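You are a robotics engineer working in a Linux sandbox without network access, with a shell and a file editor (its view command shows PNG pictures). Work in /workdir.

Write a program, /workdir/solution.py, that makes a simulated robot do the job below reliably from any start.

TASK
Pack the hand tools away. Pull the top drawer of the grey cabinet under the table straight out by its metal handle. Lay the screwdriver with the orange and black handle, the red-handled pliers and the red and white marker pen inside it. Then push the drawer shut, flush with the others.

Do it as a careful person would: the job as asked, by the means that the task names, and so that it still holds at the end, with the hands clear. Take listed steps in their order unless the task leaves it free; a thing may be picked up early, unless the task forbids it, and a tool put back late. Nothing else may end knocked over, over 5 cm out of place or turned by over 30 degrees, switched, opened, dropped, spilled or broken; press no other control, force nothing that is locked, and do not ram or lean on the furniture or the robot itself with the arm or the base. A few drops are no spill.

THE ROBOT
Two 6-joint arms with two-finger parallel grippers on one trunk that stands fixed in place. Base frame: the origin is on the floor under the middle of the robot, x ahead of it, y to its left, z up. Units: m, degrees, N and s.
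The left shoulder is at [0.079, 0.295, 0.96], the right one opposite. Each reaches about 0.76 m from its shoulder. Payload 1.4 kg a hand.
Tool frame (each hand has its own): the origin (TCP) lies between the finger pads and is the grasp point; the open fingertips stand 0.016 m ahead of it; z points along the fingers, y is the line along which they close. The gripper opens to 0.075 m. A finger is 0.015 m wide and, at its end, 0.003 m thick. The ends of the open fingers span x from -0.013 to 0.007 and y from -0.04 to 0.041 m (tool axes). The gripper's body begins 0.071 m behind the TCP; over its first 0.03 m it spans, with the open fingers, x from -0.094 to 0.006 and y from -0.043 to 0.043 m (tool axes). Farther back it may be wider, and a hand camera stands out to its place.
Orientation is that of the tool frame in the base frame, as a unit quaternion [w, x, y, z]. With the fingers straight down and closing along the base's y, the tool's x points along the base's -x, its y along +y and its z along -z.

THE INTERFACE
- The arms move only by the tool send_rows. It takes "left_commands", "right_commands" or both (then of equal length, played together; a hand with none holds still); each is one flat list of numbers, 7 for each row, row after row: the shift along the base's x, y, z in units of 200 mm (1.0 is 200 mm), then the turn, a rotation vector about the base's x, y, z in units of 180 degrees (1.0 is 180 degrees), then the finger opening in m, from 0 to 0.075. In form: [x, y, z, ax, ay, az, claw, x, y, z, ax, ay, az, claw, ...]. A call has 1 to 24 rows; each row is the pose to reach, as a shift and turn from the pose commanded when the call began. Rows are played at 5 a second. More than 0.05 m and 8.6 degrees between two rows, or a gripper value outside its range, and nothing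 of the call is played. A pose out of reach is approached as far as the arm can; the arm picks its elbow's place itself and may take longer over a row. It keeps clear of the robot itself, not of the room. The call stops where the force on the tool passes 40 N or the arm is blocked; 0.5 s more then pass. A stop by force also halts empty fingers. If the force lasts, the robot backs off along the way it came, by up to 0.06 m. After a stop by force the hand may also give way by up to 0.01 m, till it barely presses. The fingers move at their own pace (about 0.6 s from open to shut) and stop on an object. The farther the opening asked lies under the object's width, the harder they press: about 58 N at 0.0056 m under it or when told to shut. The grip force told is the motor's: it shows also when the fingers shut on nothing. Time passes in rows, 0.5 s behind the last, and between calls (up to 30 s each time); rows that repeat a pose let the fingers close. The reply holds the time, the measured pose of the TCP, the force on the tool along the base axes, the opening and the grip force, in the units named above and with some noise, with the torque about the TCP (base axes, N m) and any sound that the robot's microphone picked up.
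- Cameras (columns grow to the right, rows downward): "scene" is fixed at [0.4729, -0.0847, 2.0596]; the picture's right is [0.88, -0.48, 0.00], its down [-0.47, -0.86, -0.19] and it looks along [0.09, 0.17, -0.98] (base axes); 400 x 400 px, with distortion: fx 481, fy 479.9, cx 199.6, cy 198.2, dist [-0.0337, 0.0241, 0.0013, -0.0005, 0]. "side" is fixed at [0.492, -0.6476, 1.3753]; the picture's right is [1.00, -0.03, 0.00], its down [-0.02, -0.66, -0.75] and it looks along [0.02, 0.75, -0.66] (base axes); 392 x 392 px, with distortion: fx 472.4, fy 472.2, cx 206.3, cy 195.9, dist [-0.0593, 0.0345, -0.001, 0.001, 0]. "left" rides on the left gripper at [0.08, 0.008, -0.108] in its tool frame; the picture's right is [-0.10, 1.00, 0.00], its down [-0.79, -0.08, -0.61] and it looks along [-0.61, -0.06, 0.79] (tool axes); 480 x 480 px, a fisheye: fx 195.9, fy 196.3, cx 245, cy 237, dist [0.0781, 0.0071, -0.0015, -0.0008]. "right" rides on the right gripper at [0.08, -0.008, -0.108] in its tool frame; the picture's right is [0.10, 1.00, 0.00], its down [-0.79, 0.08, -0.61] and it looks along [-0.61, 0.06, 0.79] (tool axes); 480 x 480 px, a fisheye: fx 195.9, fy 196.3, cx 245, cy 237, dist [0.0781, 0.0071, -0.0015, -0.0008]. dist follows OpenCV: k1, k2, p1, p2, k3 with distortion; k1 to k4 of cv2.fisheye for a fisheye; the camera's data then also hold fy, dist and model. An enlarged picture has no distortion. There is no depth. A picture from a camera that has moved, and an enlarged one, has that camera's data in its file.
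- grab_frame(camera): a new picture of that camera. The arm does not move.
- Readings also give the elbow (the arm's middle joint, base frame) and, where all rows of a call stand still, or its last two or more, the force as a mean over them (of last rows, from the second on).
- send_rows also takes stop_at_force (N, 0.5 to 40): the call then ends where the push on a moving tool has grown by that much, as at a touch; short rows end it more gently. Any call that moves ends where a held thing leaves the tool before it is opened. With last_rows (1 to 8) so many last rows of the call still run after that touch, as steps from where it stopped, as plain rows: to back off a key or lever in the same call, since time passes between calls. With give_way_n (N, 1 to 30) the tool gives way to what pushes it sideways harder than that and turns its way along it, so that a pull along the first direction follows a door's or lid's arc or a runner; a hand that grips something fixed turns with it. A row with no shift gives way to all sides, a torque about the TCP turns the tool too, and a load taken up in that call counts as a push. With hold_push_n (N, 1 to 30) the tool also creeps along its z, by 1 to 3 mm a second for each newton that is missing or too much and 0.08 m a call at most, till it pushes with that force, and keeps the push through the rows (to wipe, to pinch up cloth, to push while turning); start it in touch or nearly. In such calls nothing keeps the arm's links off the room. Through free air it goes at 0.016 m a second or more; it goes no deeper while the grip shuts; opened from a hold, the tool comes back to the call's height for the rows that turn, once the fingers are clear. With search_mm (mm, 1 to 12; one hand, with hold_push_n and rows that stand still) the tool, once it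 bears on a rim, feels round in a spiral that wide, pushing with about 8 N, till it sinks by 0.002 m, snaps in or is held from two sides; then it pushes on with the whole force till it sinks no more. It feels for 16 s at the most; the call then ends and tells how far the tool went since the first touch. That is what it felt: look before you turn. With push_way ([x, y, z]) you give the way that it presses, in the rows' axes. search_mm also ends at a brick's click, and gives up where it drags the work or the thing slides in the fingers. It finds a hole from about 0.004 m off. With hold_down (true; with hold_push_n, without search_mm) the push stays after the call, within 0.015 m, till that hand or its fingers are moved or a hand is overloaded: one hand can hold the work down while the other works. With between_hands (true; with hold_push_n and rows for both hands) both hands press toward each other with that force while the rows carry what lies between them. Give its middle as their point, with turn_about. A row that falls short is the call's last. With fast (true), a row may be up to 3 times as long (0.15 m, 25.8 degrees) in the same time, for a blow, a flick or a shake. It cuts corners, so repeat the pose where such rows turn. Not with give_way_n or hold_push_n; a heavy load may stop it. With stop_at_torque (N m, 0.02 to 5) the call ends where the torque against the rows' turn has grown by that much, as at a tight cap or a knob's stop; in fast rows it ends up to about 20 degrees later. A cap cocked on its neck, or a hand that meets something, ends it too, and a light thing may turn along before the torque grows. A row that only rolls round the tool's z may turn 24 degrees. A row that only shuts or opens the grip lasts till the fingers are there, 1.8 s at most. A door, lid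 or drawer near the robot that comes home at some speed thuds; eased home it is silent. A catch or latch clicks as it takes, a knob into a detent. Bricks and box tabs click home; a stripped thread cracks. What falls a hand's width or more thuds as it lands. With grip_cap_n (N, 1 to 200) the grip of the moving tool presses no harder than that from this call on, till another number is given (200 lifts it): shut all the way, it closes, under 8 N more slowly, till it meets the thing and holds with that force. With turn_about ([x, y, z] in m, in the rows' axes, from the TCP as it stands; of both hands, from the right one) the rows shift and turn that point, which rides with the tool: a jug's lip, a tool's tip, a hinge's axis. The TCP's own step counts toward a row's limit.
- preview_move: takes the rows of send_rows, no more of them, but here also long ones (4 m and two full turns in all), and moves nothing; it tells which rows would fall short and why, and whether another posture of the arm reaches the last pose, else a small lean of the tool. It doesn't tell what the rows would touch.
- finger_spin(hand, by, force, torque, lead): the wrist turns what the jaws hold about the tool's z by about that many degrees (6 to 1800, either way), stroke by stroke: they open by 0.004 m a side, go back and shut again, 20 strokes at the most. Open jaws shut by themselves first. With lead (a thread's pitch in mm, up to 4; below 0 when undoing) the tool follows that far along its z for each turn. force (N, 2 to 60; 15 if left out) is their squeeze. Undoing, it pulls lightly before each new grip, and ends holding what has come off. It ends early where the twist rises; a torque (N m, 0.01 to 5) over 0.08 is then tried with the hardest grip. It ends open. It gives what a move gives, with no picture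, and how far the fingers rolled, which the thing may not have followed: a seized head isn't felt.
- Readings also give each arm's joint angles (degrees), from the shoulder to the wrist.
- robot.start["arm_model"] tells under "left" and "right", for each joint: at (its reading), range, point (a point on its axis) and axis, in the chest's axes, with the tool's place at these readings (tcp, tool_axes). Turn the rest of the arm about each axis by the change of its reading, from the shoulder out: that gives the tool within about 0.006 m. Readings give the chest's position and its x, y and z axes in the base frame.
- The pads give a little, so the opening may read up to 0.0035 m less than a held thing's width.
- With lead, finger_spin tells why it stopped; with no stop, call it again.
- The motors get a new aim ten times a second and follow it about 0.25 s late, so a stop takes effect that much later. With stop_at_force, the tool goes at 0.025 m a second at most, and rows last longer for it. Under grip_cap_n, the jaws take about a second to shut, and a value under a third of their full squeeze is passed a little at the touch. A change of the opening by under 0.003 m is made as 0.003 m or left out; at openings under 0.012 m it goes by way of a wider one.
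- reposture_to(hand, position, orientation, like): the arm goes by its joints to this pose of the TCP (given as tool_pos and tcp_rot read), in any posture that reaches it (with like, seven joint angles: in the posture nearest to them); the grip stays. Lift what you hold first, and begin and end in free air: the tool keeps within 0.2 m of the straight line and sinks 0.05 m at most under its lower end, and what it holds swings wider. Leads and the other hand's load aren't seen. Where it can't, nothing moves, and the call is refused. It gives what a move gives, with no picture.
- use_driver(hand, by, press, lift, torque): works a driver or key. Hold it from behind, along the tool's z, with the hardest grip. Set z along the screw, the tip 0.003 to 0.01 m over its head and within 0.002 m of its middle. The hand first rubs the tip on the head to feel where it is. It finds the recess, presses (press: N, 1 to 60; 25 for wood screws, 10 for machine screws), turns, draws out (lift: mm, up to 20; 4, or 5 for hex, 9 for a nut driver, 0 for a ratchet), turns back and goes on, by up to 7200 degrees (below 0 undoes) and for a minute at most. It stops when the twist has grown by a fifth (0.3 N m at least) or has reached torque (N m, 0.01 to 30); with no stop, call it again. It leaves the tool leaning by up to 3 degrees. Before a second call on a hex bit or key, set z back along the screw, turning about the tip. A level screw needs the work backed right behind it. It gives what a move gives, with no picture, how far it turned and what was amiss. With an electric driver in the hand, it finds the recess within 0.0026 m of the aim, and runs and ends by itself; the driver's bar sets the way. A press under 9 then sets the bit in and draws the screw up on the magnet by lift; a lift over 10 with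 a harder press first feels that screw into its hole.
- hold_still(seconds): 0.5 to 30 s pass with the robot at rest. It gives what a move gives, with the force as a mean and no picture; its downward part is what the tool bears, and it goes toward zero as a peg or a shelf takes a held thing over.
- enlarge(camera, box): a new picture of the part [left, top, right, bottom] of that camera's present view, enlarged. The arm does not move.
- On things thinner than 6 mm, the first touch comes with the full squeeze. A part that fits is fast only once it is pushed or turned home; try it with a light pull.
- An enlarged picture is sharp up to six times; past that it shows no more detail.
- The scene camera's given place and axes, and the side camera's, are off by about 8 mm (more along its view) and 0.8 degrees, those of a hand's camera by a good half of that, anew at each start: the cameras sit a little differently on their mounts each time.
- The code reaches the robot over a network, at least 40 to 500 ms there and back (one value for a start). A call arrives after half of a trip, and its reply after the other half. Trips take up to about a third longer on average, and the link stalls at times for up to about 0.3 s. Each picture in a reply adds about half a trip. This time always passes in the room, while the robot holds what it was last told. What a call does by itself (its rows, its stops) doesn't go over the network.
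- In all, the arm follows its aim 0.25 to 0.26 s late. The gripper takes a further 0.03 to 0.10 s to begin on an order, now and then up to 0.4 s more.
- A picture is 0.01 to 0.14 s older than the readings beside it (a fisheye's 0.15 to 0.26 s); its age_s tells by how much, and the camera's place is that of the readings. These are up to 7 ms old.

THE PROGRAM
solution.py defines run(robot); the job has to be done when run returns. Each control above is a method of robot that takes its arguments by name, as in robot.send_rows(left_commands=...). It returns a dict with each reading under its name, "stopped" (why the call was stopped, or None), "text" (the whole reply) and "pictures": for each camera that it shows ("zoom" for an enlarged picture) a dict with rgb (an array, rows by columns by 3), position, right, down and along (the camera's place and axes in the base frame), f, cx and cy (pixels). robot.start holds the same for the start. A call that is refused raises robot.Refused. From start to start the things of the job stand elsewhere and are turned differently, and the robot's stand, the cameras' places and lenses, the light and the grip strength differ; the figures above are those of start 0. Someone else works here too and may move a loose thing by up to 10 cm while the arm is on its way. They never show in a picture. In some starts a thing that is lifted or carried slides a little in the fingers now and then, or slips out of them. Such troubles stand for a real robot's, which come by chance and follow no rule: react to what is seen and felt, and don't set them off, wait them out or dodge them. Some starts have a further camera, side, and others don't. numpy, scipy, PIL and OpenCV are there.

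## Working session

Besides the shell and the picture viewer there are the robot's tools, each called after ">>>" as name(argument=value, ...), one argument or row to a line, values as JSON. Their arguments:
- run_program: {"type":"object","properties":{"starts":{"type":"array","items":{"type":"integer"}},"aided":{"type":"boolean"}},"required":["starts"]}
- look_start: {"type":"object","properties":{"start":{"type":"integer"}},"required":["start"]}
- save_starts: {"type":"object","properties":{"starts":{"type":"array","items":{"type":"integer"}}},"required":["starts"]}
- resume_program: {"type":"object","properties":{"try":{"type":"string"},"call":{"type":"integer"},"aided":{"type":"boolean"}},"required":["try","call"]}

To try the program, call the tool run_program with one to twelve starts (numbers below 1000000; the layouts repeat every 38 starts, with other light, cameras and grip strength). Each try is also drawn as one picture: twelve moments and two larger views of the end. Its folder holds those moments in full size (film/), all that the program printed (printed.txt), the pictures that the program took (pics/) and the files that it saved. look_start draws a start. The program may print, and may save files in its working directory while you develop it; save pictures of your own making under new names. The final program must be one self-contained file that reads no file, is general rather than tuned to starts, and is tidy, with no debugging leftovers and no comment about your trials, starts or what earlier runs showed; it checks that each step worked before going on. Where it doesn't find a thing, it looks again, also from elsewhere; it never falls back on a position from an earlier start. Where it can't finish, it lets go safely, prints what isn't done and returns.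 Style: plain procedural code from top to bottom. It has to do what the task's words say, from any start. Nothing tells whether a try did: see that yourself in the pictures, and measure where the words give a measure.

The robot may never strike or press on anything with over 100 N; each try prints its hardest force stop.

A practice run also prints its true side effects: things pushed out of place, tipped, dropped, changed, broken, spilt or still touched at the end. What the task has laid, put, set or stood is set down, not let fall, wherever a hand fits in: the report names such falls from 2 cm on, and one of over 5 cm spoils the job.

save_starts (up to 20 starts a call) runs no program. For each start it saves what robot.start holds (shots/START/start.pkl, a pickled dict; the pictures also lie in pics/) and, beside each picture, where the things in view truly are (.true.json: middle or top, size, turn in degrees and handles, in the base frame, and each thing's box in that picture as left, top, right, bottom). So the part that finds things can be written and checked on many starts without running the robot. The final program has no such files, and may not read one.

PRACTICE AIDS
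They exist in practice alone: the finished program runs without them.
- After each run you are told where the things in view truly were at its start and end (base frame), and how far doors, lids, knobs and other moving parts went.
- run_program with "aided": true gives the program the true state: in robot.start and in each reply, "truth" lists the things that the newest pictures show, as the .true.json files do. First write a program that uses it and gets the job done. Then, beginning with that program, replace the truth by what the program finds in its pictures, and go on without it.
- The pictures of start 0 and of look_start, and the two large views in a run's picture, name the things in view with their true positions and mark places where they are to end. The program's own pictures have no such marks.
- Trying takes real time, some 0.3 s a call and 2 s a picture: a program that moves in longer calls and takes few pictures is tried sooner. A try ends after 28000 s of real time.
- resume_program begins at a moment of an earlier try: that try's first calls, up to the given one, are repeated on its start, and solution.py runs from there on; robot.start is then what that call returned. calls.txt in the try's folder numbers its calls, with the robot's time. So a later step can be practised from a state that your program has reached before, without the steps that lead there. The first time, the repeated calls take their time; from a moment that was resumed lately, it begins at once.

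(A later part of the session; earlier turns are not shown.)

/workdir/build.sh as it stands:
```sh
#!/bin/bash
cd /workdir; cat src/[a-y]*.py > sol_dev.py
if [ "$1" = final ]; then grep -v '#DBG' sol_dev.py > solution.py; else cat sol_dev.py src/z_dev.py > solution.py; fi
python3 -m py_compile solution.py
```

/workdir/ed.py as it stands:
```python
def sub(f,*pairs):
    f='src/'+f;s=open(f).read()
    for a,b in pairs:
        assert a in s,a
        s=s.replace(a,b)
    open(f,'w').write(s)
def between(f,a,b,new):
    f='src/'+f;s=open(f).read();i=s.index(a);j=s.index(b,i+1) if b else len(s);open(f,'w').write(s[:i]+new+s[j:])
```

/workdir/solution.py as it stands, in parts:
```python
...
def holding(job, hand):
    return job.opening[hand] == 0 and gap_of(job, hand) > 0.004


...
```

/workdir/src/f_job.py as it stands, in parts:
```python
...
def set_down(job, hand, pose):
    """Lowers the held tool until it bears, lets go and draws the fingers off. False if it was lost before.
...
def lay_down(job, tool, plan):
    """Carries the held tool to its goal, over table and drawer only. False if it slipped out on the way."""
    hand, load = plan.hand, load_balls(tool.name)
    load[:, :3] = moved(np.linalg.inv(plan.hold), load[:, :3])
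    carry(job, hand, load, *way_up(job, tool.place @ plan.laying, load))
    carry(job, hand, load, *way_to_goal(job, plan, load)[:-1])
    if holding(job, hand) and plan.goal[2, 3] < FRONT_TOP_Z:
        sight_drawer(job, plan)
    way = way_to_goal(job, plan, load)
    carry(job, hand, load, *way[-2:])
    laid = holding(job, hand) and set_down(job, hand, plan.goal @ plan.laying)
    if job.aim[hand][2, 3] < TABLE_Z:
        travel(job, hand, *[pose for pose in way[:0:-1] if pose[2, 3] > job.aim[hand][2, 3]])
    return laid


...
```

>>> run_program(
  starts=[380,381,382,383,384,385,386,387,388,389,390,391],
)

```text
start 380: the program ran to its end; ended at 560 s after 294 calls; force stops 0; side effects: none; picture: runs/040_start380/film.png
truly, at the start (base frame, m): top drawer middle [0.621, 0.168, 0.537], slid to 0.0 (shut 0.0, open 0.315); cross screwdriver middle [0.522, 0.294, 0.775], turned 21.0 degrees; pliers middle [0.706, 0.523, 0.768], turned -85.0 degrees; marker pen middle [0.738, 0.085, 0.769], turned -4.0 degrees; parts brush middle [0.594, 0.439, 0.768], turned -37.0 degrees
truly, at the end (base frame, m): top drawer middle [0.621, 0.168, 0.537], slid to -0.0 (shut 0.0, open 0.315); cross screwdriver middle [0.629, 0.252, 0.531], turned 47.0 degrees; pliers middle [0.701, 0.187, 0.524], turned -148.0 degrees; marker pen middle [0.661, 0.233, 0.524], turned 46.0 degrees; parts box latch middle [0.244, 0.81, 0.782], turned to 13.0 degrees (shut 0.0, open 110.0); parts box lid middle [0.27, 0.834, 0.786], turned to 6.8 degrees (shut 0.0, open 172.0); motor end bell middle [0.237, 0.847, 0.773], turned -42.0 degrees; brush holder middle [0.312, 0.801, 0.769], turned -45.0 degrees; parts box middle [0.27, 0.832, 0.77], turned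 -45.0 degrees; slot car chassis middle [0.283, 0.828, 0.771], turned -45.0 degrees; slot car chassis middle [0.291, 0.835, 0.771], turned -45.0 degrees; body clip middle [0.319, 0.815, 0.769], turned -45.0 degrees; slot car chassis middle [0.298, 0.842, 0.771], turned -45.0 degrees; parts tray middle [0.456, 0.64, 0.767], turned -45.0 degrees; rear wheelset middle [0.489, 0.625, 0.769], turned -70.0 degrees
truly, parts that move: top drawer slides from 0 (shut) to 315 (open) mm: 0 at the start, 0 to 283.1 on the way, -0 at the end; parts box latch turns from 0 (shut) to 110 (open) degrees: 13 at the start, 13 to 13 on the way, 13 at the end; parts box lid turns from 0 (shut) to 172 (open) degrees: 6.8 at the start, 6.8 to 6.8 on the way, 6.8 at the end; second drawer slides from 0 (shut) to 315 (open) mm: 0 at the start, 0 to 0 on the way, 0 at the end; third drawer slides from 0 (shut) to 315 (open) mm: 0 at the start, 0 to 0 on the way, 0 at the end; fourth drawer slides from 0 (shut) to 315 (open) mm: 0 at the start, 0 to 0 on the way, 0 at the end; armature tester button slides from 0 (shut) to 3 (open) mm: -0 at the start, -0 to -0 on the way, -0 at the end; bench scale tare button slides from 0 (shut) to 2 (open) mm: -0 at the start, -0 to -0 on the way, -0 at the end
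The three tools are in the drawer, and it is shut.

start 381: the program ran to its end; ended at 433 s after 199 calls; force stops 0; side effects: none; picture: runs/040_start381/film.png
truly, at the start (base frame, m): top drawer middle [0.585, 0.133, 0.537], slid to 0.0 (shut 0.0, open 0.315); cross screwdriver middle [0.299, 0.315, 0.775], turned -56.0 degrees; pliers middle [0.701, 0.495, 0.768], turned 157.0 degrees; marker pen middle [0.634, 0.09, 0.769], turned 137.0 degrees; parts brush middle [0.559, 0.403, 0.768], turned -37.0 degrees; scorched armature middle [0.401, 0.588, 0.768], turned -53.0 degrees; sponge middle [0.7, 0.29, 0.776]; rear wheelset middle [0.454, 0.589, 0.769], turned -70.0 degrees; parts tray middle [0.421, 0.605, 0.767], turned -45.0 degrees; split tyre middle [0.382, 0.615, 0.767], turned -45.0 degrees; cleaning rag middle [0.611, 0.156, 0.623], its own corners [[0.452, 0.147, 0.623], [0.613, 0.0, 0.624], [0.762, 0.162, 0.623], [0.601, 0.309, 0.624]], 100% lying open; motor armature middle [0.43, 0.625, 0.768], turned -25.0 degrees
truly, at the end (base frame, m): top drawer middle [0.585, 0.133, 0.537], slid to -0.0 (shut 0.0, open 0.315); cross screwdriver middle [0.601, 0.204, 0.531], turned 51.0 degrees; pliers middle [0.64, 0.108, 0.524], turned 62.0 degrees; marker pen middle [0.64, 0.197, 0.523], turned -132.0 degrees; parts box middle [0.235, 0.797, 0.77], turned -45.0 degrees; parts tray middle [0.421, 0.605, 0.767], turned -45.0 degrees; rear wheelset middle [0.454, 0.589, 0.769], turned -70.0 degrees; gauss meter button middle [0.494, 0.725, 0.787], slid to -0.0 (shut 0.0, open 0.003)
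truly, parts that move: top drawer slides from 0 (shut) to 315 (open) mm: 0 at the start, 0 to 298.4 on the way, -0 at the end; gauss meter button slides from 0 (shut) to 3 (open) mm: -0 at the start, -0 to -0 on the way, -0 at the end; second drawer slides from 0 (shut) to 315 (open) mm: 0 at the start, 0 to 0 on the way, 0 at the end; third drawer slides from 0 (shut) to 315 (open) mm: 0 at the start, 0 to 0 on the way, 0 at the end; fourth drawer slides from 0 (shut) to 315 (open) mm: 0 at the start, 0 to 0 on the way, 0 at the end; armature tester button slides from 0 (shut) to 3 (open) mm: -0 at the start, -0 to -0 on the way, -0 at the end; parts box latch turns from 0 (shut) to 110 (open) degrees: 13 at the start, 13 to 13 on the way, 13 at the end; parts box lid turns from 0 (shut) to 172 (open) degrees: 6.8 at the start, 6.8 to 6.8 on the way, 6.8 at the end
The three tools are in the drawer, and it is shut.

start 382: the program ran to its end; ended at 386 s after 187 calls; force stops 0; side effects: none; picture: runs/040_start382/film.png
truly, at the start (base frame, m): top drawer middle [0.585, 0.133, 0.537], slid to 0.0 (shut 0.0, open 0.315); cross screwdriver middle [0.451, 0.277, 0.775], turned -38.0 degrees; pliers middle [0.689, 0.5, 0.768], turned 131.0 degrees; marker pen middle [0.622, 0.222, 0.769], turned -21.0 degrees; parts brush middle [0.558, 0.403, 0.768], turned -37.0 degrees; scorched armature middle [0.401, 0.588, 0.768], turned -53.0 degrees; rear wheelset middle [0.454, 0.59, 0.769], turned -70.0 degrees; parts tray middle [0.42, 0.605, 0.767], turned -45.0 degrees; split tyre middle [0.382, 0.615, 0.767], turned -45.0 degrees; sponge middle [0.7, 0.29, 0.776]; motor armature middle [0.429, 0.626, 0.768], turned -25.0 degrees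; chipped motor magnet middle [0.401, 0.649, 0.768], turned -45.0 degrees; cleaning rag middle [0.611, 0.156, 0.623], its own corners [[0.452, 0.148, 0.623], [0.613, 0.001, 0.624], [0.762, 0.162, 0.623], [0.601, 0.309, 0.624]], 100% lying open
truly, at the end (base frame, m): top drawer middle [0.585, 0.133, 0.537], slid to -0.0 (shut 0.0, open 0.315); cross screwdriver middle [0.599, 0.223, 0.531], turned 47.0 degrees; pliers middle [0.675, 0.13, 0.523], turned 48.0 degrees; marker pen middle [0.643, 0.189, 0.525], turned 47.0 degrees; parts box latch middle [0.208, 0.774, 0.782], turned to 13.0 degrees (shut 0.0, open 110.0); parts box lid middle [0.235, 0.798, 0.786], turned to 6.8 degrees (shut 0.0, open 172.0); brush holder middle [0.277, 0.766, 0.769], turned -45.0 degrees; motor end bell middle [0.202, 0.812, 0.773], turned -42.0 degrees; slot car chassis middle [0.248, 0.793, 0.771], turned -45.0 degrees; parts box middle [0.235, 0.797, 0.77], turned -45.0 degrees; slot car chassis middle [0.256, 0.799, 0.771], turned -45.0 degrees; body clip middle [0.284, 0.78, 0.769], turned -45.0 degrees; slot car chassis middle [0.263, 0.806, 0.771], turned -45.0 degrees; parts tray middle [0.42, 0.605, 0.767], turned -45.0 degrees; rear wheelset middle [0.454, 0.59, 0.769], turned -70.0 degrees; gauss meter button middle [0.494, 0.725, 0.787], slid to -0.0 (shut 0.0, open 0.003)
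truly, parts that move: top drawer slides from 0 (shut) to 315 (open) mm: 0 at the start, 0 to 296.4 on the way, -0 at the end; parts box latch turns from 0 (shut) to 110 (open) degrees: 13 at the start, 13 to 13 on the way, 13 at the end; parts box lid turns from 0 (shut) to 172 (open) degrees: 6.8 at the start, 6.8 to 6.8 on the way, 6.8 at the end; second drawer slides from 0 (shut) to 315 (open) mm: 0 at the start, 0 to 0 on the way, 0 at the end; third drawer slides from 0 (shut) to 315 (open) mm: 0 at the start, 0 to 0 on the way, 0 at the end; armature tester button slides from 0 (shut) to 3 (open) mm: -0 at the start, -0 to -0 on the way, -0 at the end; gauss meter button slides from 0 (shut) to 3 (open) mm: -0 at the start, -0 to -0 on the way, -0 at the end; cleaner start button slides from 0 (shut) to 3 (open) mm: -0 at the start, -0 to -0 on the way, -0 at the end
The three tools are in the drawer, and it is shut.

start 383: the program ran to its end; ended at 459 s after 231 calls; force stops 1, the hardest at 40 N; side effects: none; picture: runs/040_start383/film.png
truly, at the start (base frame, m): top drawer middle [0.621, 0.168, 0.537], slid to 0.0 (shut 0.0, open 0.315); cross screwdriver middle [0.395, 0.364, 0.775], turned -35.0 degrees; pliers middle [0.754, 0.474, 0.768], turned -49.0 degrees; marker pen middle [0.607, 0.147, 0.769], turned -14.0 degrees; parts brush middle [0.594, 0.439, 0.768], turned -37.0 degrees; scorched armature middle [0.436, 0.623, 0.768], turned -53.0 degrees
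truly, at the end (base frame, m): top drawer middle [0.62, 0.168, 0.537], slid to 0.0001 (shut 0.0, open 0.315); cross screwdriver middle [0.63, 0.255, 0.531], turned 45.0 degrees; pliers middle [0.689, 0.184, 0.523], turned 47.0 degrees; marker pen middle [0.675, 0.236, 0.525], turned 44.0 degrees; scorched armature middle [0.436, 0.623, 0.768], turned -53.0 degrees; parts tray middle [0.456, 0.64, 0.767], turned -45.0 degrees; rear wheelset middle [0.489, 0.625, 0.769], turned -70.0 degrees
truly, parts that move: top drawer slides from 0 (shut) to 315 (open) mm: 0 at the start, 0 to 295.4 on the way, 0.1 at the end; second drawer slides from 0 (shut) to 315 (open) mm: 0 at the start, 0 to 0 on the way, 0 at the end; third drawer slides from 0 (shut) to 315 (open) mm: 0 at the start, 0 to 0 on the way, 0 at the end; fourth drawer slides from 0 (shut) to 315 (open) mm: 0 at the start, 0 to 0 on the way, 0 at the end; fifth drawer slides from 0 (shut) to 315 (open) mm: 0 at the start, 0 to 0 on the way, 0 at the end; armature tester button slides from 0 (shut) to 3 (open) mm: -0 at the start, -0 to -0 on the way, -0 at the end; gauss meter button slides from 0 (shut) to 3 (open) mm: -0 at the start, -0 to -0 on the way, -0 at the end; parts box latch turns from 0 (shut) to 110 (open) degrees: 13 at the start, 13 to 13 on the way, 13 at the end
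The three tools are in the drawer, and it is shut.

start 384: the program ran to its end; ended at 547 s after 242 calls; force stops 0; side effects: none; picture: runs/040_start384/film.png
truly, at the start (base frame, m): top drawer middle [0.656, 0.133, 0.537], slid to 0.0 (shut 0.0, open 0.315); cross screwdriver middle [0.323, 0.298, 0.775], turned 106.0 degrees; pliers middle [0.702, 0.476, 0.768], turned 123.0 degrees; marker pen middle [0.715, 0.035, 0.769], turned -121.0 degrees; parts brush middle [0.629, 0.403, 0.768], turned -37.0 degrees; scorched armature middle [0.472, 0.588, 0.768], turned -53.0 degrees; rear wheelset middle [0.525, 0.59, 0.769], turned -70.0 degrees
truly, at the end (base frame, m): top drawer middle [0.656, 0.133, 0.537], slid to 0.0002 (shut 0.0, open 0.315); cross screwdriver middle [0.669, 0.223, 0.531], turned 62.0 degrees; pliers middle [0.773, 0.154, 0.523], turned 54.0 degrees; marker pen middle [0.718, 0.212, 0.525], turned -122.0 degrees; parts box latch middle [0.279, 0.774, 0.782], turned to 13.0 degrees (shut 0.0, open 110.0); motor end bell middle [0.273, 0.812, 0.773], turned -42.0 degrees; parts box lid middle [0.306, 0.798, 0.786], turned to 6.8 degrees (shut 0.0, open 172.0); parts box middle [0.305, 0.797, 0.77], turned -45.0 degrees; slot car chassis middle [0.319, 0.793, 0.771], turned -45.0 degrees; brush holder middle [0.348, 0.766, 0.769], turned -45.0 degrees; slot car chassis middle [0.327, 0.799, 0.771], turned -45.0 degrees; body clip middle [0.354, 0.78, 0.769], turned -45.0 degrees; slot car chassis middle [0.333, 0.806, 0.771], turned -45.0 degrees; parts tray middle [0.491, 0.605, 0.767], turned -45.0 degrees; rear wheelset middle [0.525, 0.59, 0.769], turned -70.0 degrees
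truly, parts that move: top drawer slides from 0 (shut) to 315 (open) mm: 0 at the start, 0 to 295.4 on the way, 0.2 at the end; parts box latch turns from 0 (shut) to 110 (open) degrees: 13 at the start, 13 to 13 on the way, 13 at the end; parts box lid turns from 0 (shut) to 172 (open) degrees: 6.8 at the start, 6.8 to 6.8 on the way, 6.8 at the end; second drawer slides from 0 (shut) to 315 (open) mm: 0 at the start, 0 to 0 on the way, 0 at the end; third drawer slides from 0 (shut) to 315 (open) mm: 0 at the start, 0 to 0 on the way, 0 at the end; fourth drawer slides from 0 (shut) to 315 (open) mm: 0 at the start, 0 to 0 on the way, 0 at the end; gauss meter button slides from 0 (shut) to 3 (open) mm: -0 at the start, -0 to -0 on the way, -0 at the end; armature tester button slides from 0 (shut) to 3 (open) mm: -0 at the start, -0 to -0 on the way, -0 at the end
The three tools are in the drawer, and it is shut.

start 385: the program ran to its end; ended at 465 s after 234 calls; force stops 0; side effects: none; picture: runs/040_start385/film.png
truly, at the start (base frame, m): top drawer middle [0.585, 0.133, 0.537], slid to 0.0 (shut 0.0, open 0.315); cross screwdriver middle [0.251, 0.301, 0.775], turned 162.0 degrees; pliers middle [0.582, 0.513, 0.768], turned -49.0 degrees; marker pen middle [0.67, 0.07, 0.769], turned 136.0 degrees; parts brush middle [0.558, 0.403, 0.768], turned -37.0 degrees; sponge middle [0.7, 0.29, 0.776]; cleaning rag middle [0.611, 0.156, 0.623], its own corners [[0.452, 0.148, 0.623], [0.613, 0.001, 0.624], [0.762, 0.162, 0.623], [0.601, 0.309, 0.624]], 100% lying open; scorched armature middle [0.401, 0.588, 0.768], turned -53.0 degrees; rear wheelset middle [0.454, 0.59, 0.769], turned -70.0 degrees; parts tray middle [0.42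, 0.605, 0.767], turned -45.0 degrees; split tyre middle [0.382, 0.615, 0.767], turned -45.0 degrees
truly, at the end (base frame, m): top drawer middle [0.585, 0.133, 0.537], slid to -0.0 (shut 0.0, open 0.315); cross screwdriver middle [0.624, 0.221, 0.531], turned 43.0 degrees; pliers middle [0.639, 0.131, 0.523], turned -119.0 degrees; marker pen middle [0.594, 0.136, 0.526], turned -118.0 degrees; parts box latch middle [0.208, 0.774, 0.782], turned to 13.0 degrees (shut 0.0, open 110.0); motor armature middle [0.261, 0.749, 0.765], turned -150.0 degrees; parts box lid middle [0.235, 0.798, 0.786], turned to 6.8 degrees (shut 0.0, open 172.0); motor bulkhead middle [0.209, 0.803, 0.766], turned 39.0 degrees; brush holder middle [0.277, 0.766, 0.769], turned -45.0 degrees; motor end bell middle [0.202, 0.812, 0.773], turned -42.0 degrees; slot car chassis middle [0.248, 0.793, 0.771], turned -45.0 degrees; parts box middle [0.235, 0.797, 0.77], turned -45.0 degrees; slot car chassis middle [0.256, 0.799, 0.771], turned -45.0 degrees; body clip middle [0.284, 0.78, 0.769], turned -45.0 degrees; slot car chassis middle [0.263, 0.806, 0.771], turned -45.0 degrees; parts tray middle [0.42, 0.605, 0.767], turned -45.0 degrees
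truly, parts that move: top drawer slides from 0 (shut) to 315 (open) mm: 0 at the start, 0 to 294.5 on the way, -0 at the end; parts box latch turns from 0 (shut) to 110 (open) degrees: 13 at the start, 13 to 13 on the way, 13 at the end; parts box lid turns from 0 (shut) to 172 (open) degrees: 6.8 at the start, 6.8 to 6.8 on the way, 6.8 at the end; second drawer slides from 0 (shut) to 315 (open) mm: 0 at the start, 0 to 0 on the way, 0 at the end; third drawer slides from 0 (shut) to 315 (open) mm: 0 at the start, 0 to 0 on the way, 0 at the end; armature tester button slides from 0 (shut) to 3 (open) mm: -0 at the start, -0 to -0 on the way, -0 at the end; fourth drawer slides from 0 (shut) to 315 (open) mm: 0 at the start, 0 to 0 on the way, 0 at the end; gauss meter button slides from 0 (shut) to 3 (open) mm: -0 at the start, -0 to -0 on the way, -0 at the end
The three tools are in the drawer, and it is shut.

start 386: the program ran to its end; ended at 661 s after 336 calls; force stops 0; side effects: none; picture: runs/040_start386/film.png
truly, at the start (base frame, m): top drawer middle [0.656, 0.062, 0.537], slid to 0.0 (shut 0.0, open 0.315); cross screwdriver middle [0.402, 0.327, 0.775], turned 30.0 degrees; pliers middle [0.707, 0.38, 0.768], turned 110.0 degrees; marker pen middle [0.602, 0.014, 0.769], turned -139.0 degrees; parts brush middle [0.629, 0.332, 0.768], turned -37.0 degrees
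truly, at the end (base frame, m): top drawer middle [0.656, 0.062, 0.537], slid to 0.0 (shut 0.0, open 0.315); cross screwdriver middle [0.729, 0.091, 0.531], turned 14.0 degrees; pliers middle [0.678, 0.122, 0.539], turned 63.0 degrees; marker pen middle [0.616, 0.031, 0.528], turned 127.0 degrees; controller lead middle [0.186, 0.936, 0.765]; scorched armature middle [0.472, 0.517, 0.768], turned -53.0 degrees; parts tray middle [0.491, 0.534, 0.767], turned -45.0 degrees
truly, parts that move: top drawer slides from 0 (shut) to 315 (open) mm: 0 at the start, 0 to 300.3 on the way, 0 at the end; parts box lid turns from 0 (shut) to 172 (open) degrees: 6.8 at the start, 6.8 to 6.8 on the way, 6.8 at the end; second drawer slides from 0 (shut) to 315 (open) mm: 0 at the start, 0 to 0 on the way, 0 at the end; third drawer slides from 0 (shut) to 315 (open) mm: 0 at the start, 0 to 0 on the way, 0 at the end; parts box latch turns from 0 (shut) to 110 (open) degrees: 13 at the start, 13 to 13 on the way, 13 at the end; armature tester button slides from 0 (shut) to 3 (open) mm: -0 at the start, -0 to -0 on the way, -0 at the end; cleaner start button slides from 0 (shut) to 3 (open) mm: -0 at the start, -0 to -0 on the way, -0 at the end; gauss meter button slides from 0 (shut) to 3 (open) mm: -0 at the start, -0 to -0 on the way, -0 at the end
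The three tools are in the drawer, and it is shut.

start 387: the program ran to its end; ended at 400 s after 193 calls; force stops 0; side effects: none; picture: runs/040_start387/film.png
truly, at the start (base frame, m): top drawer middle [0.55, 0.168, 0.537], slid to 0.0 (shut 0.0, open 0.315); cross screwdriver middle [0.408, 0.282, 0.775], turned 160.0 degrees; pliers middle [0.57, 0.508, 0.768], turned -65.0 degrees; marker pen middle [0.513, 0.118, 0.769], turned -143.0 degrees; parts brush middle [0.523, 0.439, 0.768], turned -37.0 degrees; sponge middle [0.665, 0.326, 0.776]
truly, at the end (base frame, m): top drawer middle [0.55, 0.168, 0.537], slid to 0.0003 (shut 0.0, open 0.315); cross screwdriver middle [0.643, 0.211, 0.531], turned 44.0 degrees; pliers middle [0.58, 0.257, 0.523], turned -142.0 degrees; marker pen middle [0.572, 0.192, 0.525], turned 29.0 degrees; split tyre middle [0.346, 0.651, 0.767], turned -45.0 degrees; parts box lid middle [0.199, 0.834, 0.786], turned to 6.8 degrees (shut 0.0, open 172.0); scorched armature middle [0.366, 0.623, 0.768], turned -53.0 degrees; parts tray middle [0.385, 0.64, 0.767], turned -45.0 degrees; motor armature middle [0.394, 0.661, 0.768], turned -25.0 degrees; rear wheelset middle [0.419, 0.625, 0.769], turned -70.0 degrees
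truly, parts that move: top drawer slides from 0 (shut) to 315 (open) mm: 0 at the start, 0 to 305.3 on the way, 0.3 at the end; parts box lid turns from 0 (shut) to 172 (open) degrees: 6.8 at the start, 6.8 to 6.8 on the way, 6.8 at the end; gauss meter button slides from 0 (shut) to 3 (open) mm: -0 at the start, -0 to -0 on the way, -0 at the end; second drawer slides from 0 (shut) to 315 (open) mm: 0 at the start, 0 to 0 on the way, 0 at the end; third drawer slides from 0 (shut) to 315 (open) mm: 0 at the start, 0 to 0 on the way, 0 at the end; fourth drawer slides from 0 (shut) to 315 (open) mm: 0 at the start, 0 to 0 on the way, 0 at the end; fifth drawer slides from 0 (shut) to 315 (open) mm: 0 at the start, 0 to 0 on the way, 0 at the end; bench scale tare button slides from 0 (shut) to 2 (open) mm: -0 at the start, -0 to -0 on the way, -0 at the end
The three tools are in the drawer, and it is shut.

start 388: the program ran to its end; ended at 418 s after 185 calls; force stops 0; side effects: none; picture: runs/040_start388/film.png
truly, at the start (base frame, m): top drawer middle [0.621, 0.097, 0.537], slid to 0.0 (shut 0.0, open 0.315); cross screwdriver middle [0.432, 0.207, 0.775], turned 144.0 degrees; pliers middle [0.636, 0.451, 0.768], turned 127.0 degrees; marker pen middle [0.63, 0.002, 0.769], turned 65.0 degrees; parts brush middle [0.594, 0.368, 0.768], turned -37.0 degrees
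truly, at the end (base frame, m): top drawer middle [0.621, 0.097, 0.537], slid to 0.0001 (shut 0.0, open 0.315); cross screwdriver middle [0.654, 0.196, 0.531], turned 56.0 degrees; pliers middle [0.703, 0.102, 0.523], turned 46.0 degrees; marker pen middle [0.694, 0.169, 0.524], turned 46.0 degrees; parts box middle [0.27, 0.761, 0.77], turned -45.0 degrees; parts tray middle [0.456, 0.569, 0.767], turned -45.0 degrees; throttle plunger middle [0.072, 0.949, 0.81], slid to -0.0 (shut 0.0, open 0.013); rear wheelset middle [0.49, 0.554, 0.769], turned -70.0 degrees; speed controller middle [0.078, 0.955, 0.779], turned -45.0 degrees; controller lead middle [0.15, 0.971, 0.765]
truly, parts that move: top drawer slides from 0 (shut) to 315 (open) mm: 0 at the start, 0 to 298.4 on the way, 0.1 at the end; parts box latch turns from 0 (shut) to 110 (open) degrees: 13 at the start, 13 to 13 on the way, 13 at the end; parts box lid turns from 0 (shut) to 172 (open) degrees: 6.8 at the start, 6.8 to 6.8 on the way, 6.8 at the end; second drawer slides from 0 (shut) to 315 (open) mm: 0 at the start, 0 to 0 on the way, 0 at the end; third drawer slides from 0 (shut) to 315 (open) mm: 0 at the start, 0 to 0 on the way, 0 at the end; bench scale tare button slides from 0 (shut) to 2 (open) mm: -0 at the start, -0 to -0 on the way, -0 at the end; armature tester button slides from 0 (shut) to 3 (open) mm: -0 at the start, -0 to -0 on the way, -0 at the end; fourth drawer slides from 0 (shut) to 315 (open) mm: 0 at the start, 0 to 0 on the way, 0 at the end
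The three tools are in the drawer, and it is shut.

start 389: the program ran to its end; ended at 495 s after 259 calls; force stops 0; side effects: none; picture: runs/040_start389/film.png
truly, at the start (base frame, m): top drawer middle [0.585, 0.062, 0.537], slid to 0.0 (shut 0.0, open 0.315); cross screwdriver middle [0.355, 0.181, 0.775], turned -177.0 degrees; pliers middle [0.735, 0.375, 0.768], turned 123.0 degrees; marker pen middle [0.528, 0.042, 0.769], turned -94.0 degrees; parts brush middle [0.559, 0.332, 0.768], turned -37.0 degrees; sponge middle [0.7, 0.219, 0.776]; scorched armature middle [0.401, 0.517, 0.768], turned -53.0 degrees; rear wheelset middle [0.454, 0.519, 0.769], turned -70.0 degrees; parts tray middle [0.421, 0.534, 0.767], turned -45.0 degrees; split tyre middle [0.382, 0.544, 0.767], turned -45.0 degrees; cleaning rag middle [0.611, 0.085, 0.623], its own corners [[0.452, 0.077, 0.623], [0.613, -0.07, 0.624], [0.762, 0.091, 0.623], [0.601, 0.238, 0.624]], 100% lying open; motor armature middle [0.43, 0.555, 0.768], turned -25.0 degrees; chipped motor magnet middle [0.402, 0.578, 0.768], turned -45.0 degrees
truly, at the end (base frame, m): top drawer middle [0.585, 0.062, 0.537], slid to -0.0 (shut 0.0, open 0.315); cross screwdriver middle [0.596, 0.131, 0.531], turned 58.0 degrees; pliers middle [0.647, 0.092, 0.524], turned -132.0 degrees; marker pen middle [0.645, 0.149, 0.525], turned -118.0 degrees; scorched armature middle [0.401, 0.517, 0.768], turned -53.0 degrees; speed controller middle [0.042, 0.919, 0.779], turned -45.0 degrees; parts tray middle [0.421, 0.534, 0.767], turned -45.0 degrees; motor armature middle [0.43, 0.555, 0.768], turned -25.0 degrees; rear wheelset middle [0.454, 0.519, 0.769], turned -70.0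 degrees
truly, parts that move: top drawer slides from 0 (shut) to 315 (open) mm: 0 at the start, 0 to 300 on the way, -0 at the end; gauss meter button slides from 0 (shut) to 3 (open) mm: -0 at the start, -0 to -0 on the way, -0 at the end; second drawer slides from 0 (shut) to 315 (open) mm: 0 at the start, 0 to 0 on the way, 0 at the end; third drawer slides from 0 (shut) to 315 (open) mm: 0 at the start, 0 to 0 on the way, 0 at the end; fourth drawer slides from 0 (shut) to 315 (open) mm: 0 at the start, 0 to 0 on the way, 0 at the end; armature tester button slides from 0 (shut) to 3 (open) mm: -0 at the start, -0 to -0 on the way, -0 at the end; cleaner start button slides from 0 (shut) to 3 (open) mm: -0 at the start, -0 to -0 on the way, -0 at the end; cleaner lid turns from 0 (shut) to 100 (open) degrees: -0 at the start, -0 to -0 on the way, -0 at the end
The three tools are in the drawer, and it is shut.

start 390: the program ran to its end; ended at 569 s after 279 calls; force stops 0; side effects: none; picture: runs/040_start390/film.png
truly, at the start (base frame, m): top drawer middle [0.656, 0.062, 0.537], slid to 0.0 (shut 0.0, open 0.315); cross screwdriver middle [0.465, 0.138, 0.775], turned 50.0 degrees; pliers middle [0.696, 0.43, 0.768], turned -51.0 degrees; marker pen middle [0.548, 0.062, 0.769], turned 124.0 degrees; parts brush middle [0.629, 0.333, 0.768], turned -37.0 degrees; scorched armature middle [0.472, 0.517, 0.768], turned -53.0 degrees; split tyre middle [0.452, 0.545, 0.767], turned -45.0 degrees; rear wheelset middle [0.525, 0.519, 0.769], turned -70.0 degrees; parts tray middle [0.491, 0.534, 0.767], turned -45.0 degrees; motor armature middle [0.5, 0.555, 0.768], turned -25.0 degrees
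truly, at the end (base frame, m): top drawer middle [0.656, 0.062, 0.537], slid to 0.0 (shut 0.0, open 0.315); cross screwdriver middle [0.747, 0.104, 0.531], turned 17.0 degrees; pliers middle [0.676, 0.157, 0.535], turned 65.0 degrees; marker pen middle [0.625, 0.04, 0.527], turned 121.0 degrees; parts box latch middle [0.279, 0.704, 0.782], turned to 13.0 degrees (shut 0.0, open 110.0); parts box lid middle [0.306, 0.728, 0.786], turned to 6.8 degrees (shut 0.0, open 172.0); parts box middle [0.305, 0.726, 0.77], turned -45.0 degrees; slot car chassis middle [0.319, 0.722, 0.771], turned -45.0 degrees; slot car chassis middle [0.327, 0.729, 0.771], turned -45.0 degrees; body clip middle [0.354, 0.709, 0.769], turned -45.0 degrees; parts tray middle [0.491, 0.534, 0.767], turned -45.0 degrees
truly, parts that move: top drawer slides from 0 (shut) to 315 (open) mm: 0 at the start, 0 to 292.1 on the way, 0 at the end; parts box latch turns from 0 (shut) to 110 (open) degrees: 13 at the start, 13 to 13 on the way, 13 at the end; parts box lid turns from 0 (shut) to 172 (open) degrees: 6.8 at the start, 6.8 to 6.8 on the way, 6.8 at the end; second drawer slides from 0 (shut) to 315 (open) mm: 0 at the start, 0 to 0 on the way, 0 at the end; third drawer slides from 0 (shut) to 315 (open) mm: 0 at the start, 0 to 0 on the way, 0 at the end; armature tester button slides from 0 (shut) to 3 (open) mm: -0 at the start, -0 to -0 on the way, -0 at the end; cleaner start button slides from 0 (shut) to 3 (open) mm: -0 at the start, -0 to -0 on the way, -0 at the end; gauss meter button slides from 0 (shut) to 3 (open) mm: -0 at the start, -0 to -0 on the way, -0 at the end
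The three tools are in the drawer, and it is shut.

start 391: the program ran to its end; ended at 552 s after 285 calls; force stops 1, the hardest at 40 N; side effects: none; picture: runs/040_start391/film.png
truly, at the start (base frame, m): top drawer middle [0.585, 0.062, 0.537], slid to 0.0 (shut 0.0, open 0.315); cross screwdriver middle [0.319, 0.331, 0.775], turned 114.0 degrees; pliers middle [0.728, 0.399, 0.768], turned -43.0 degrees; marker pen middle [0.649, 0.113, 0.769], turned 105.0 degrees; parts brush middle [0.558, 0.333, 0.768], turned -37.0 degrees; sponge middle [0.7, 0.219, 0.776]; scorched armature middle [0.401, 0.517, 0.768], turned -53.0 degrees; rear wheelset middle [0.454, 0.519, 0.769], turned -70.0 degrees; parts tray middle [0.421, 0.534, 0.767], turned -45.0 degrees; split tyre middle [0.382, 0.545, 0.767], turned -45.0 degrees
truly, at the end (base frame, m): top drawer middle [0.585, 0.062, 0.537], slid to -0.0 (shut 0.0, open 0.315); cross screwdriver middle [0.596, 0.135, 0.531], turned 51.0 degrees; pliers middle [0.674, 0.094, 0.523], turned 45.0 degrees; marker pen middle [0.593, 0.015, 0.527], turned 49.0 degrees; parts box latch middle [0.209, 0.704, 0.782], turned to 13.0 degrees (shut 0.0, open 110.0); parts box lid middle [0.235, 0.727, 0.786], turned to 6.8 degrees (shut 0.0, open 172.0); motor end bell middle [0.202, 0.741, 0.773], turned -42.0 degrees; parts box middle [0.235, 0.726, 0.77], turned -45.0 degrees; slot car chassis middle [0.248, 0.722, 0.771], turned -45.0 degrees; slot car chassis middle [0.256, 0.729, 0.771], turned -45.0 degrees; brush holder middle [0.277, 0.695, 0.769], turned -45.0 degrees; slot car chassis middle [0.263, 0.735, 0.771], turned -45.0 degrees; body clip middle [0.284, 0.709, 0.769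], turned -45.0 degrees; throttle plunger middle [0.036, 0.914, 0.81], slid to -0.0 (shut 0.0, open 0.013); speed controller middle [0.042, 0.919, 0.779], turned -45.0 degrees; parts tray middle [0.421, 0.534, 0.767], turned -45.0 degrees
truly, parts that move: top drawer slides from 0 (shut) to 315 (open) mm: 0 at the start, 0 to 301 on the way, -0 at the end; parts box latch turns from 0 (shut) to 110 (open) degrees: 13 at the start, 13 to 13 on the way, 13 at the end; parts box lid turns from 0 (shut) to 172 (open) degrees: 6.8 at the start, 6.8 to 6.8 on the way, 6.8 at the end; throttle plunger slides from 0 (shut) to 13 (open) mm: -0 at the start, -0 to -0 on the way, -0 at the end; second drawer slides from 0 (shut) to 315 (open) mm: 0 at the start, 0 to 0 on the way, 0 at the end; third drawer slides from 0 (shut) to 315 (open) mm: 0 at the start, 0 to 0 on the way, 0 at the end; armature tester button slides from 0 (shut) to 3 (open) mm: -0 at the start, -0 to -0 on the way, -0 at the end; gauss meter button slides from 0 (shut) to 3 (open) mm: -0 at the start, -0 to -0 on the way, -0 at the end
The three tools are in the drawer, and it is shut.
```

```bash
cd /workdir && head -3 runs/040_start386/calls.txt | cut -c1-250; for d in runs/040_*; do echo -n "$d: "; grep -ciE "left the tool" $d/calls.txt; done; grep -iE "stop|thud" runs/040_*/calls.txt | grep -v stop_at | cut -c1-200 | head -20
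```

```text
1 4.8 s send_rows
2 10.6 s send_rows
3 10.7 s grab_frame
runs/040_start380: 0
runs/040_start381: 0
runs/040_start382: 0
runs/040_start383: 0
runs/040_start384: 0
runs/040_start385: 0
runs/040_start386: 0
runs/040_start387: 0
runs/040_start388: 0
runs/040_start389: 0
runs/040_start390: 0
runs/040_start391: 0
```

View /workdir/runs/040_start386/film.png

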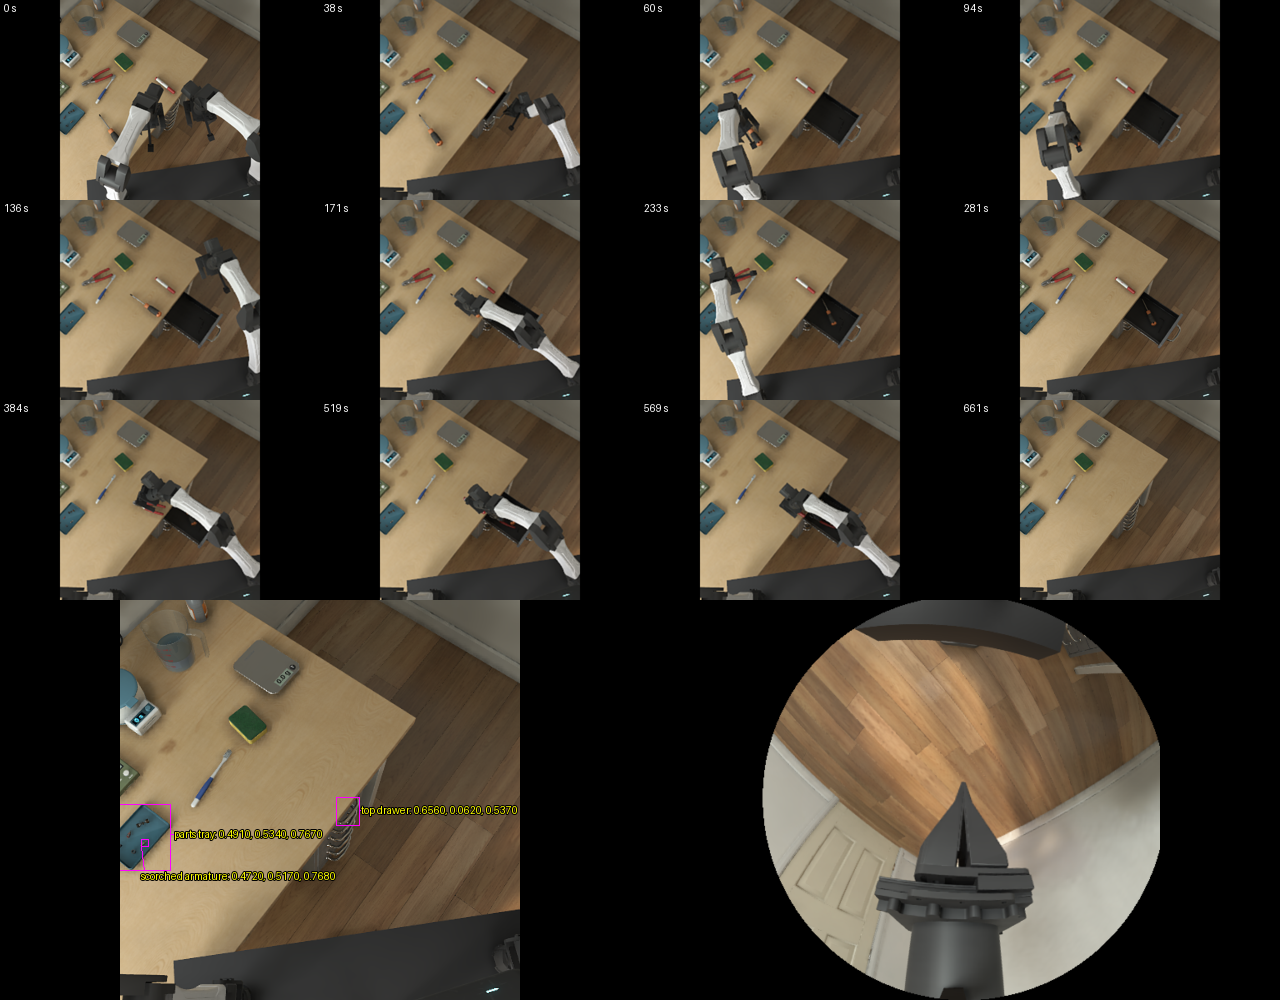

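```bash
cd /workdir && python3 - <<'E'
from ed import sub
sub('f_job.py',
("""    laid = holding(job, hand) and set_down(job, hand, plan.goal @ plan.laying)
""","""    laid = holding(job, hand) and set_down(job, hand, plan.goal @ plan.laying)
    if not laid:
        print(f"Trouble: the {tool.name} slipped out of the fingers.")
"""))
E
./build.sh final && wc -l solution.py && awk 'length>120' solution.py | wc -l; python3 -c "import solution" && cp solution.py final_v3.py && md5sum solution.py
```

```text
1168 solution.py
0
a9e8185f0fc282d6df5b54aa8b9400cb  solution.py
```

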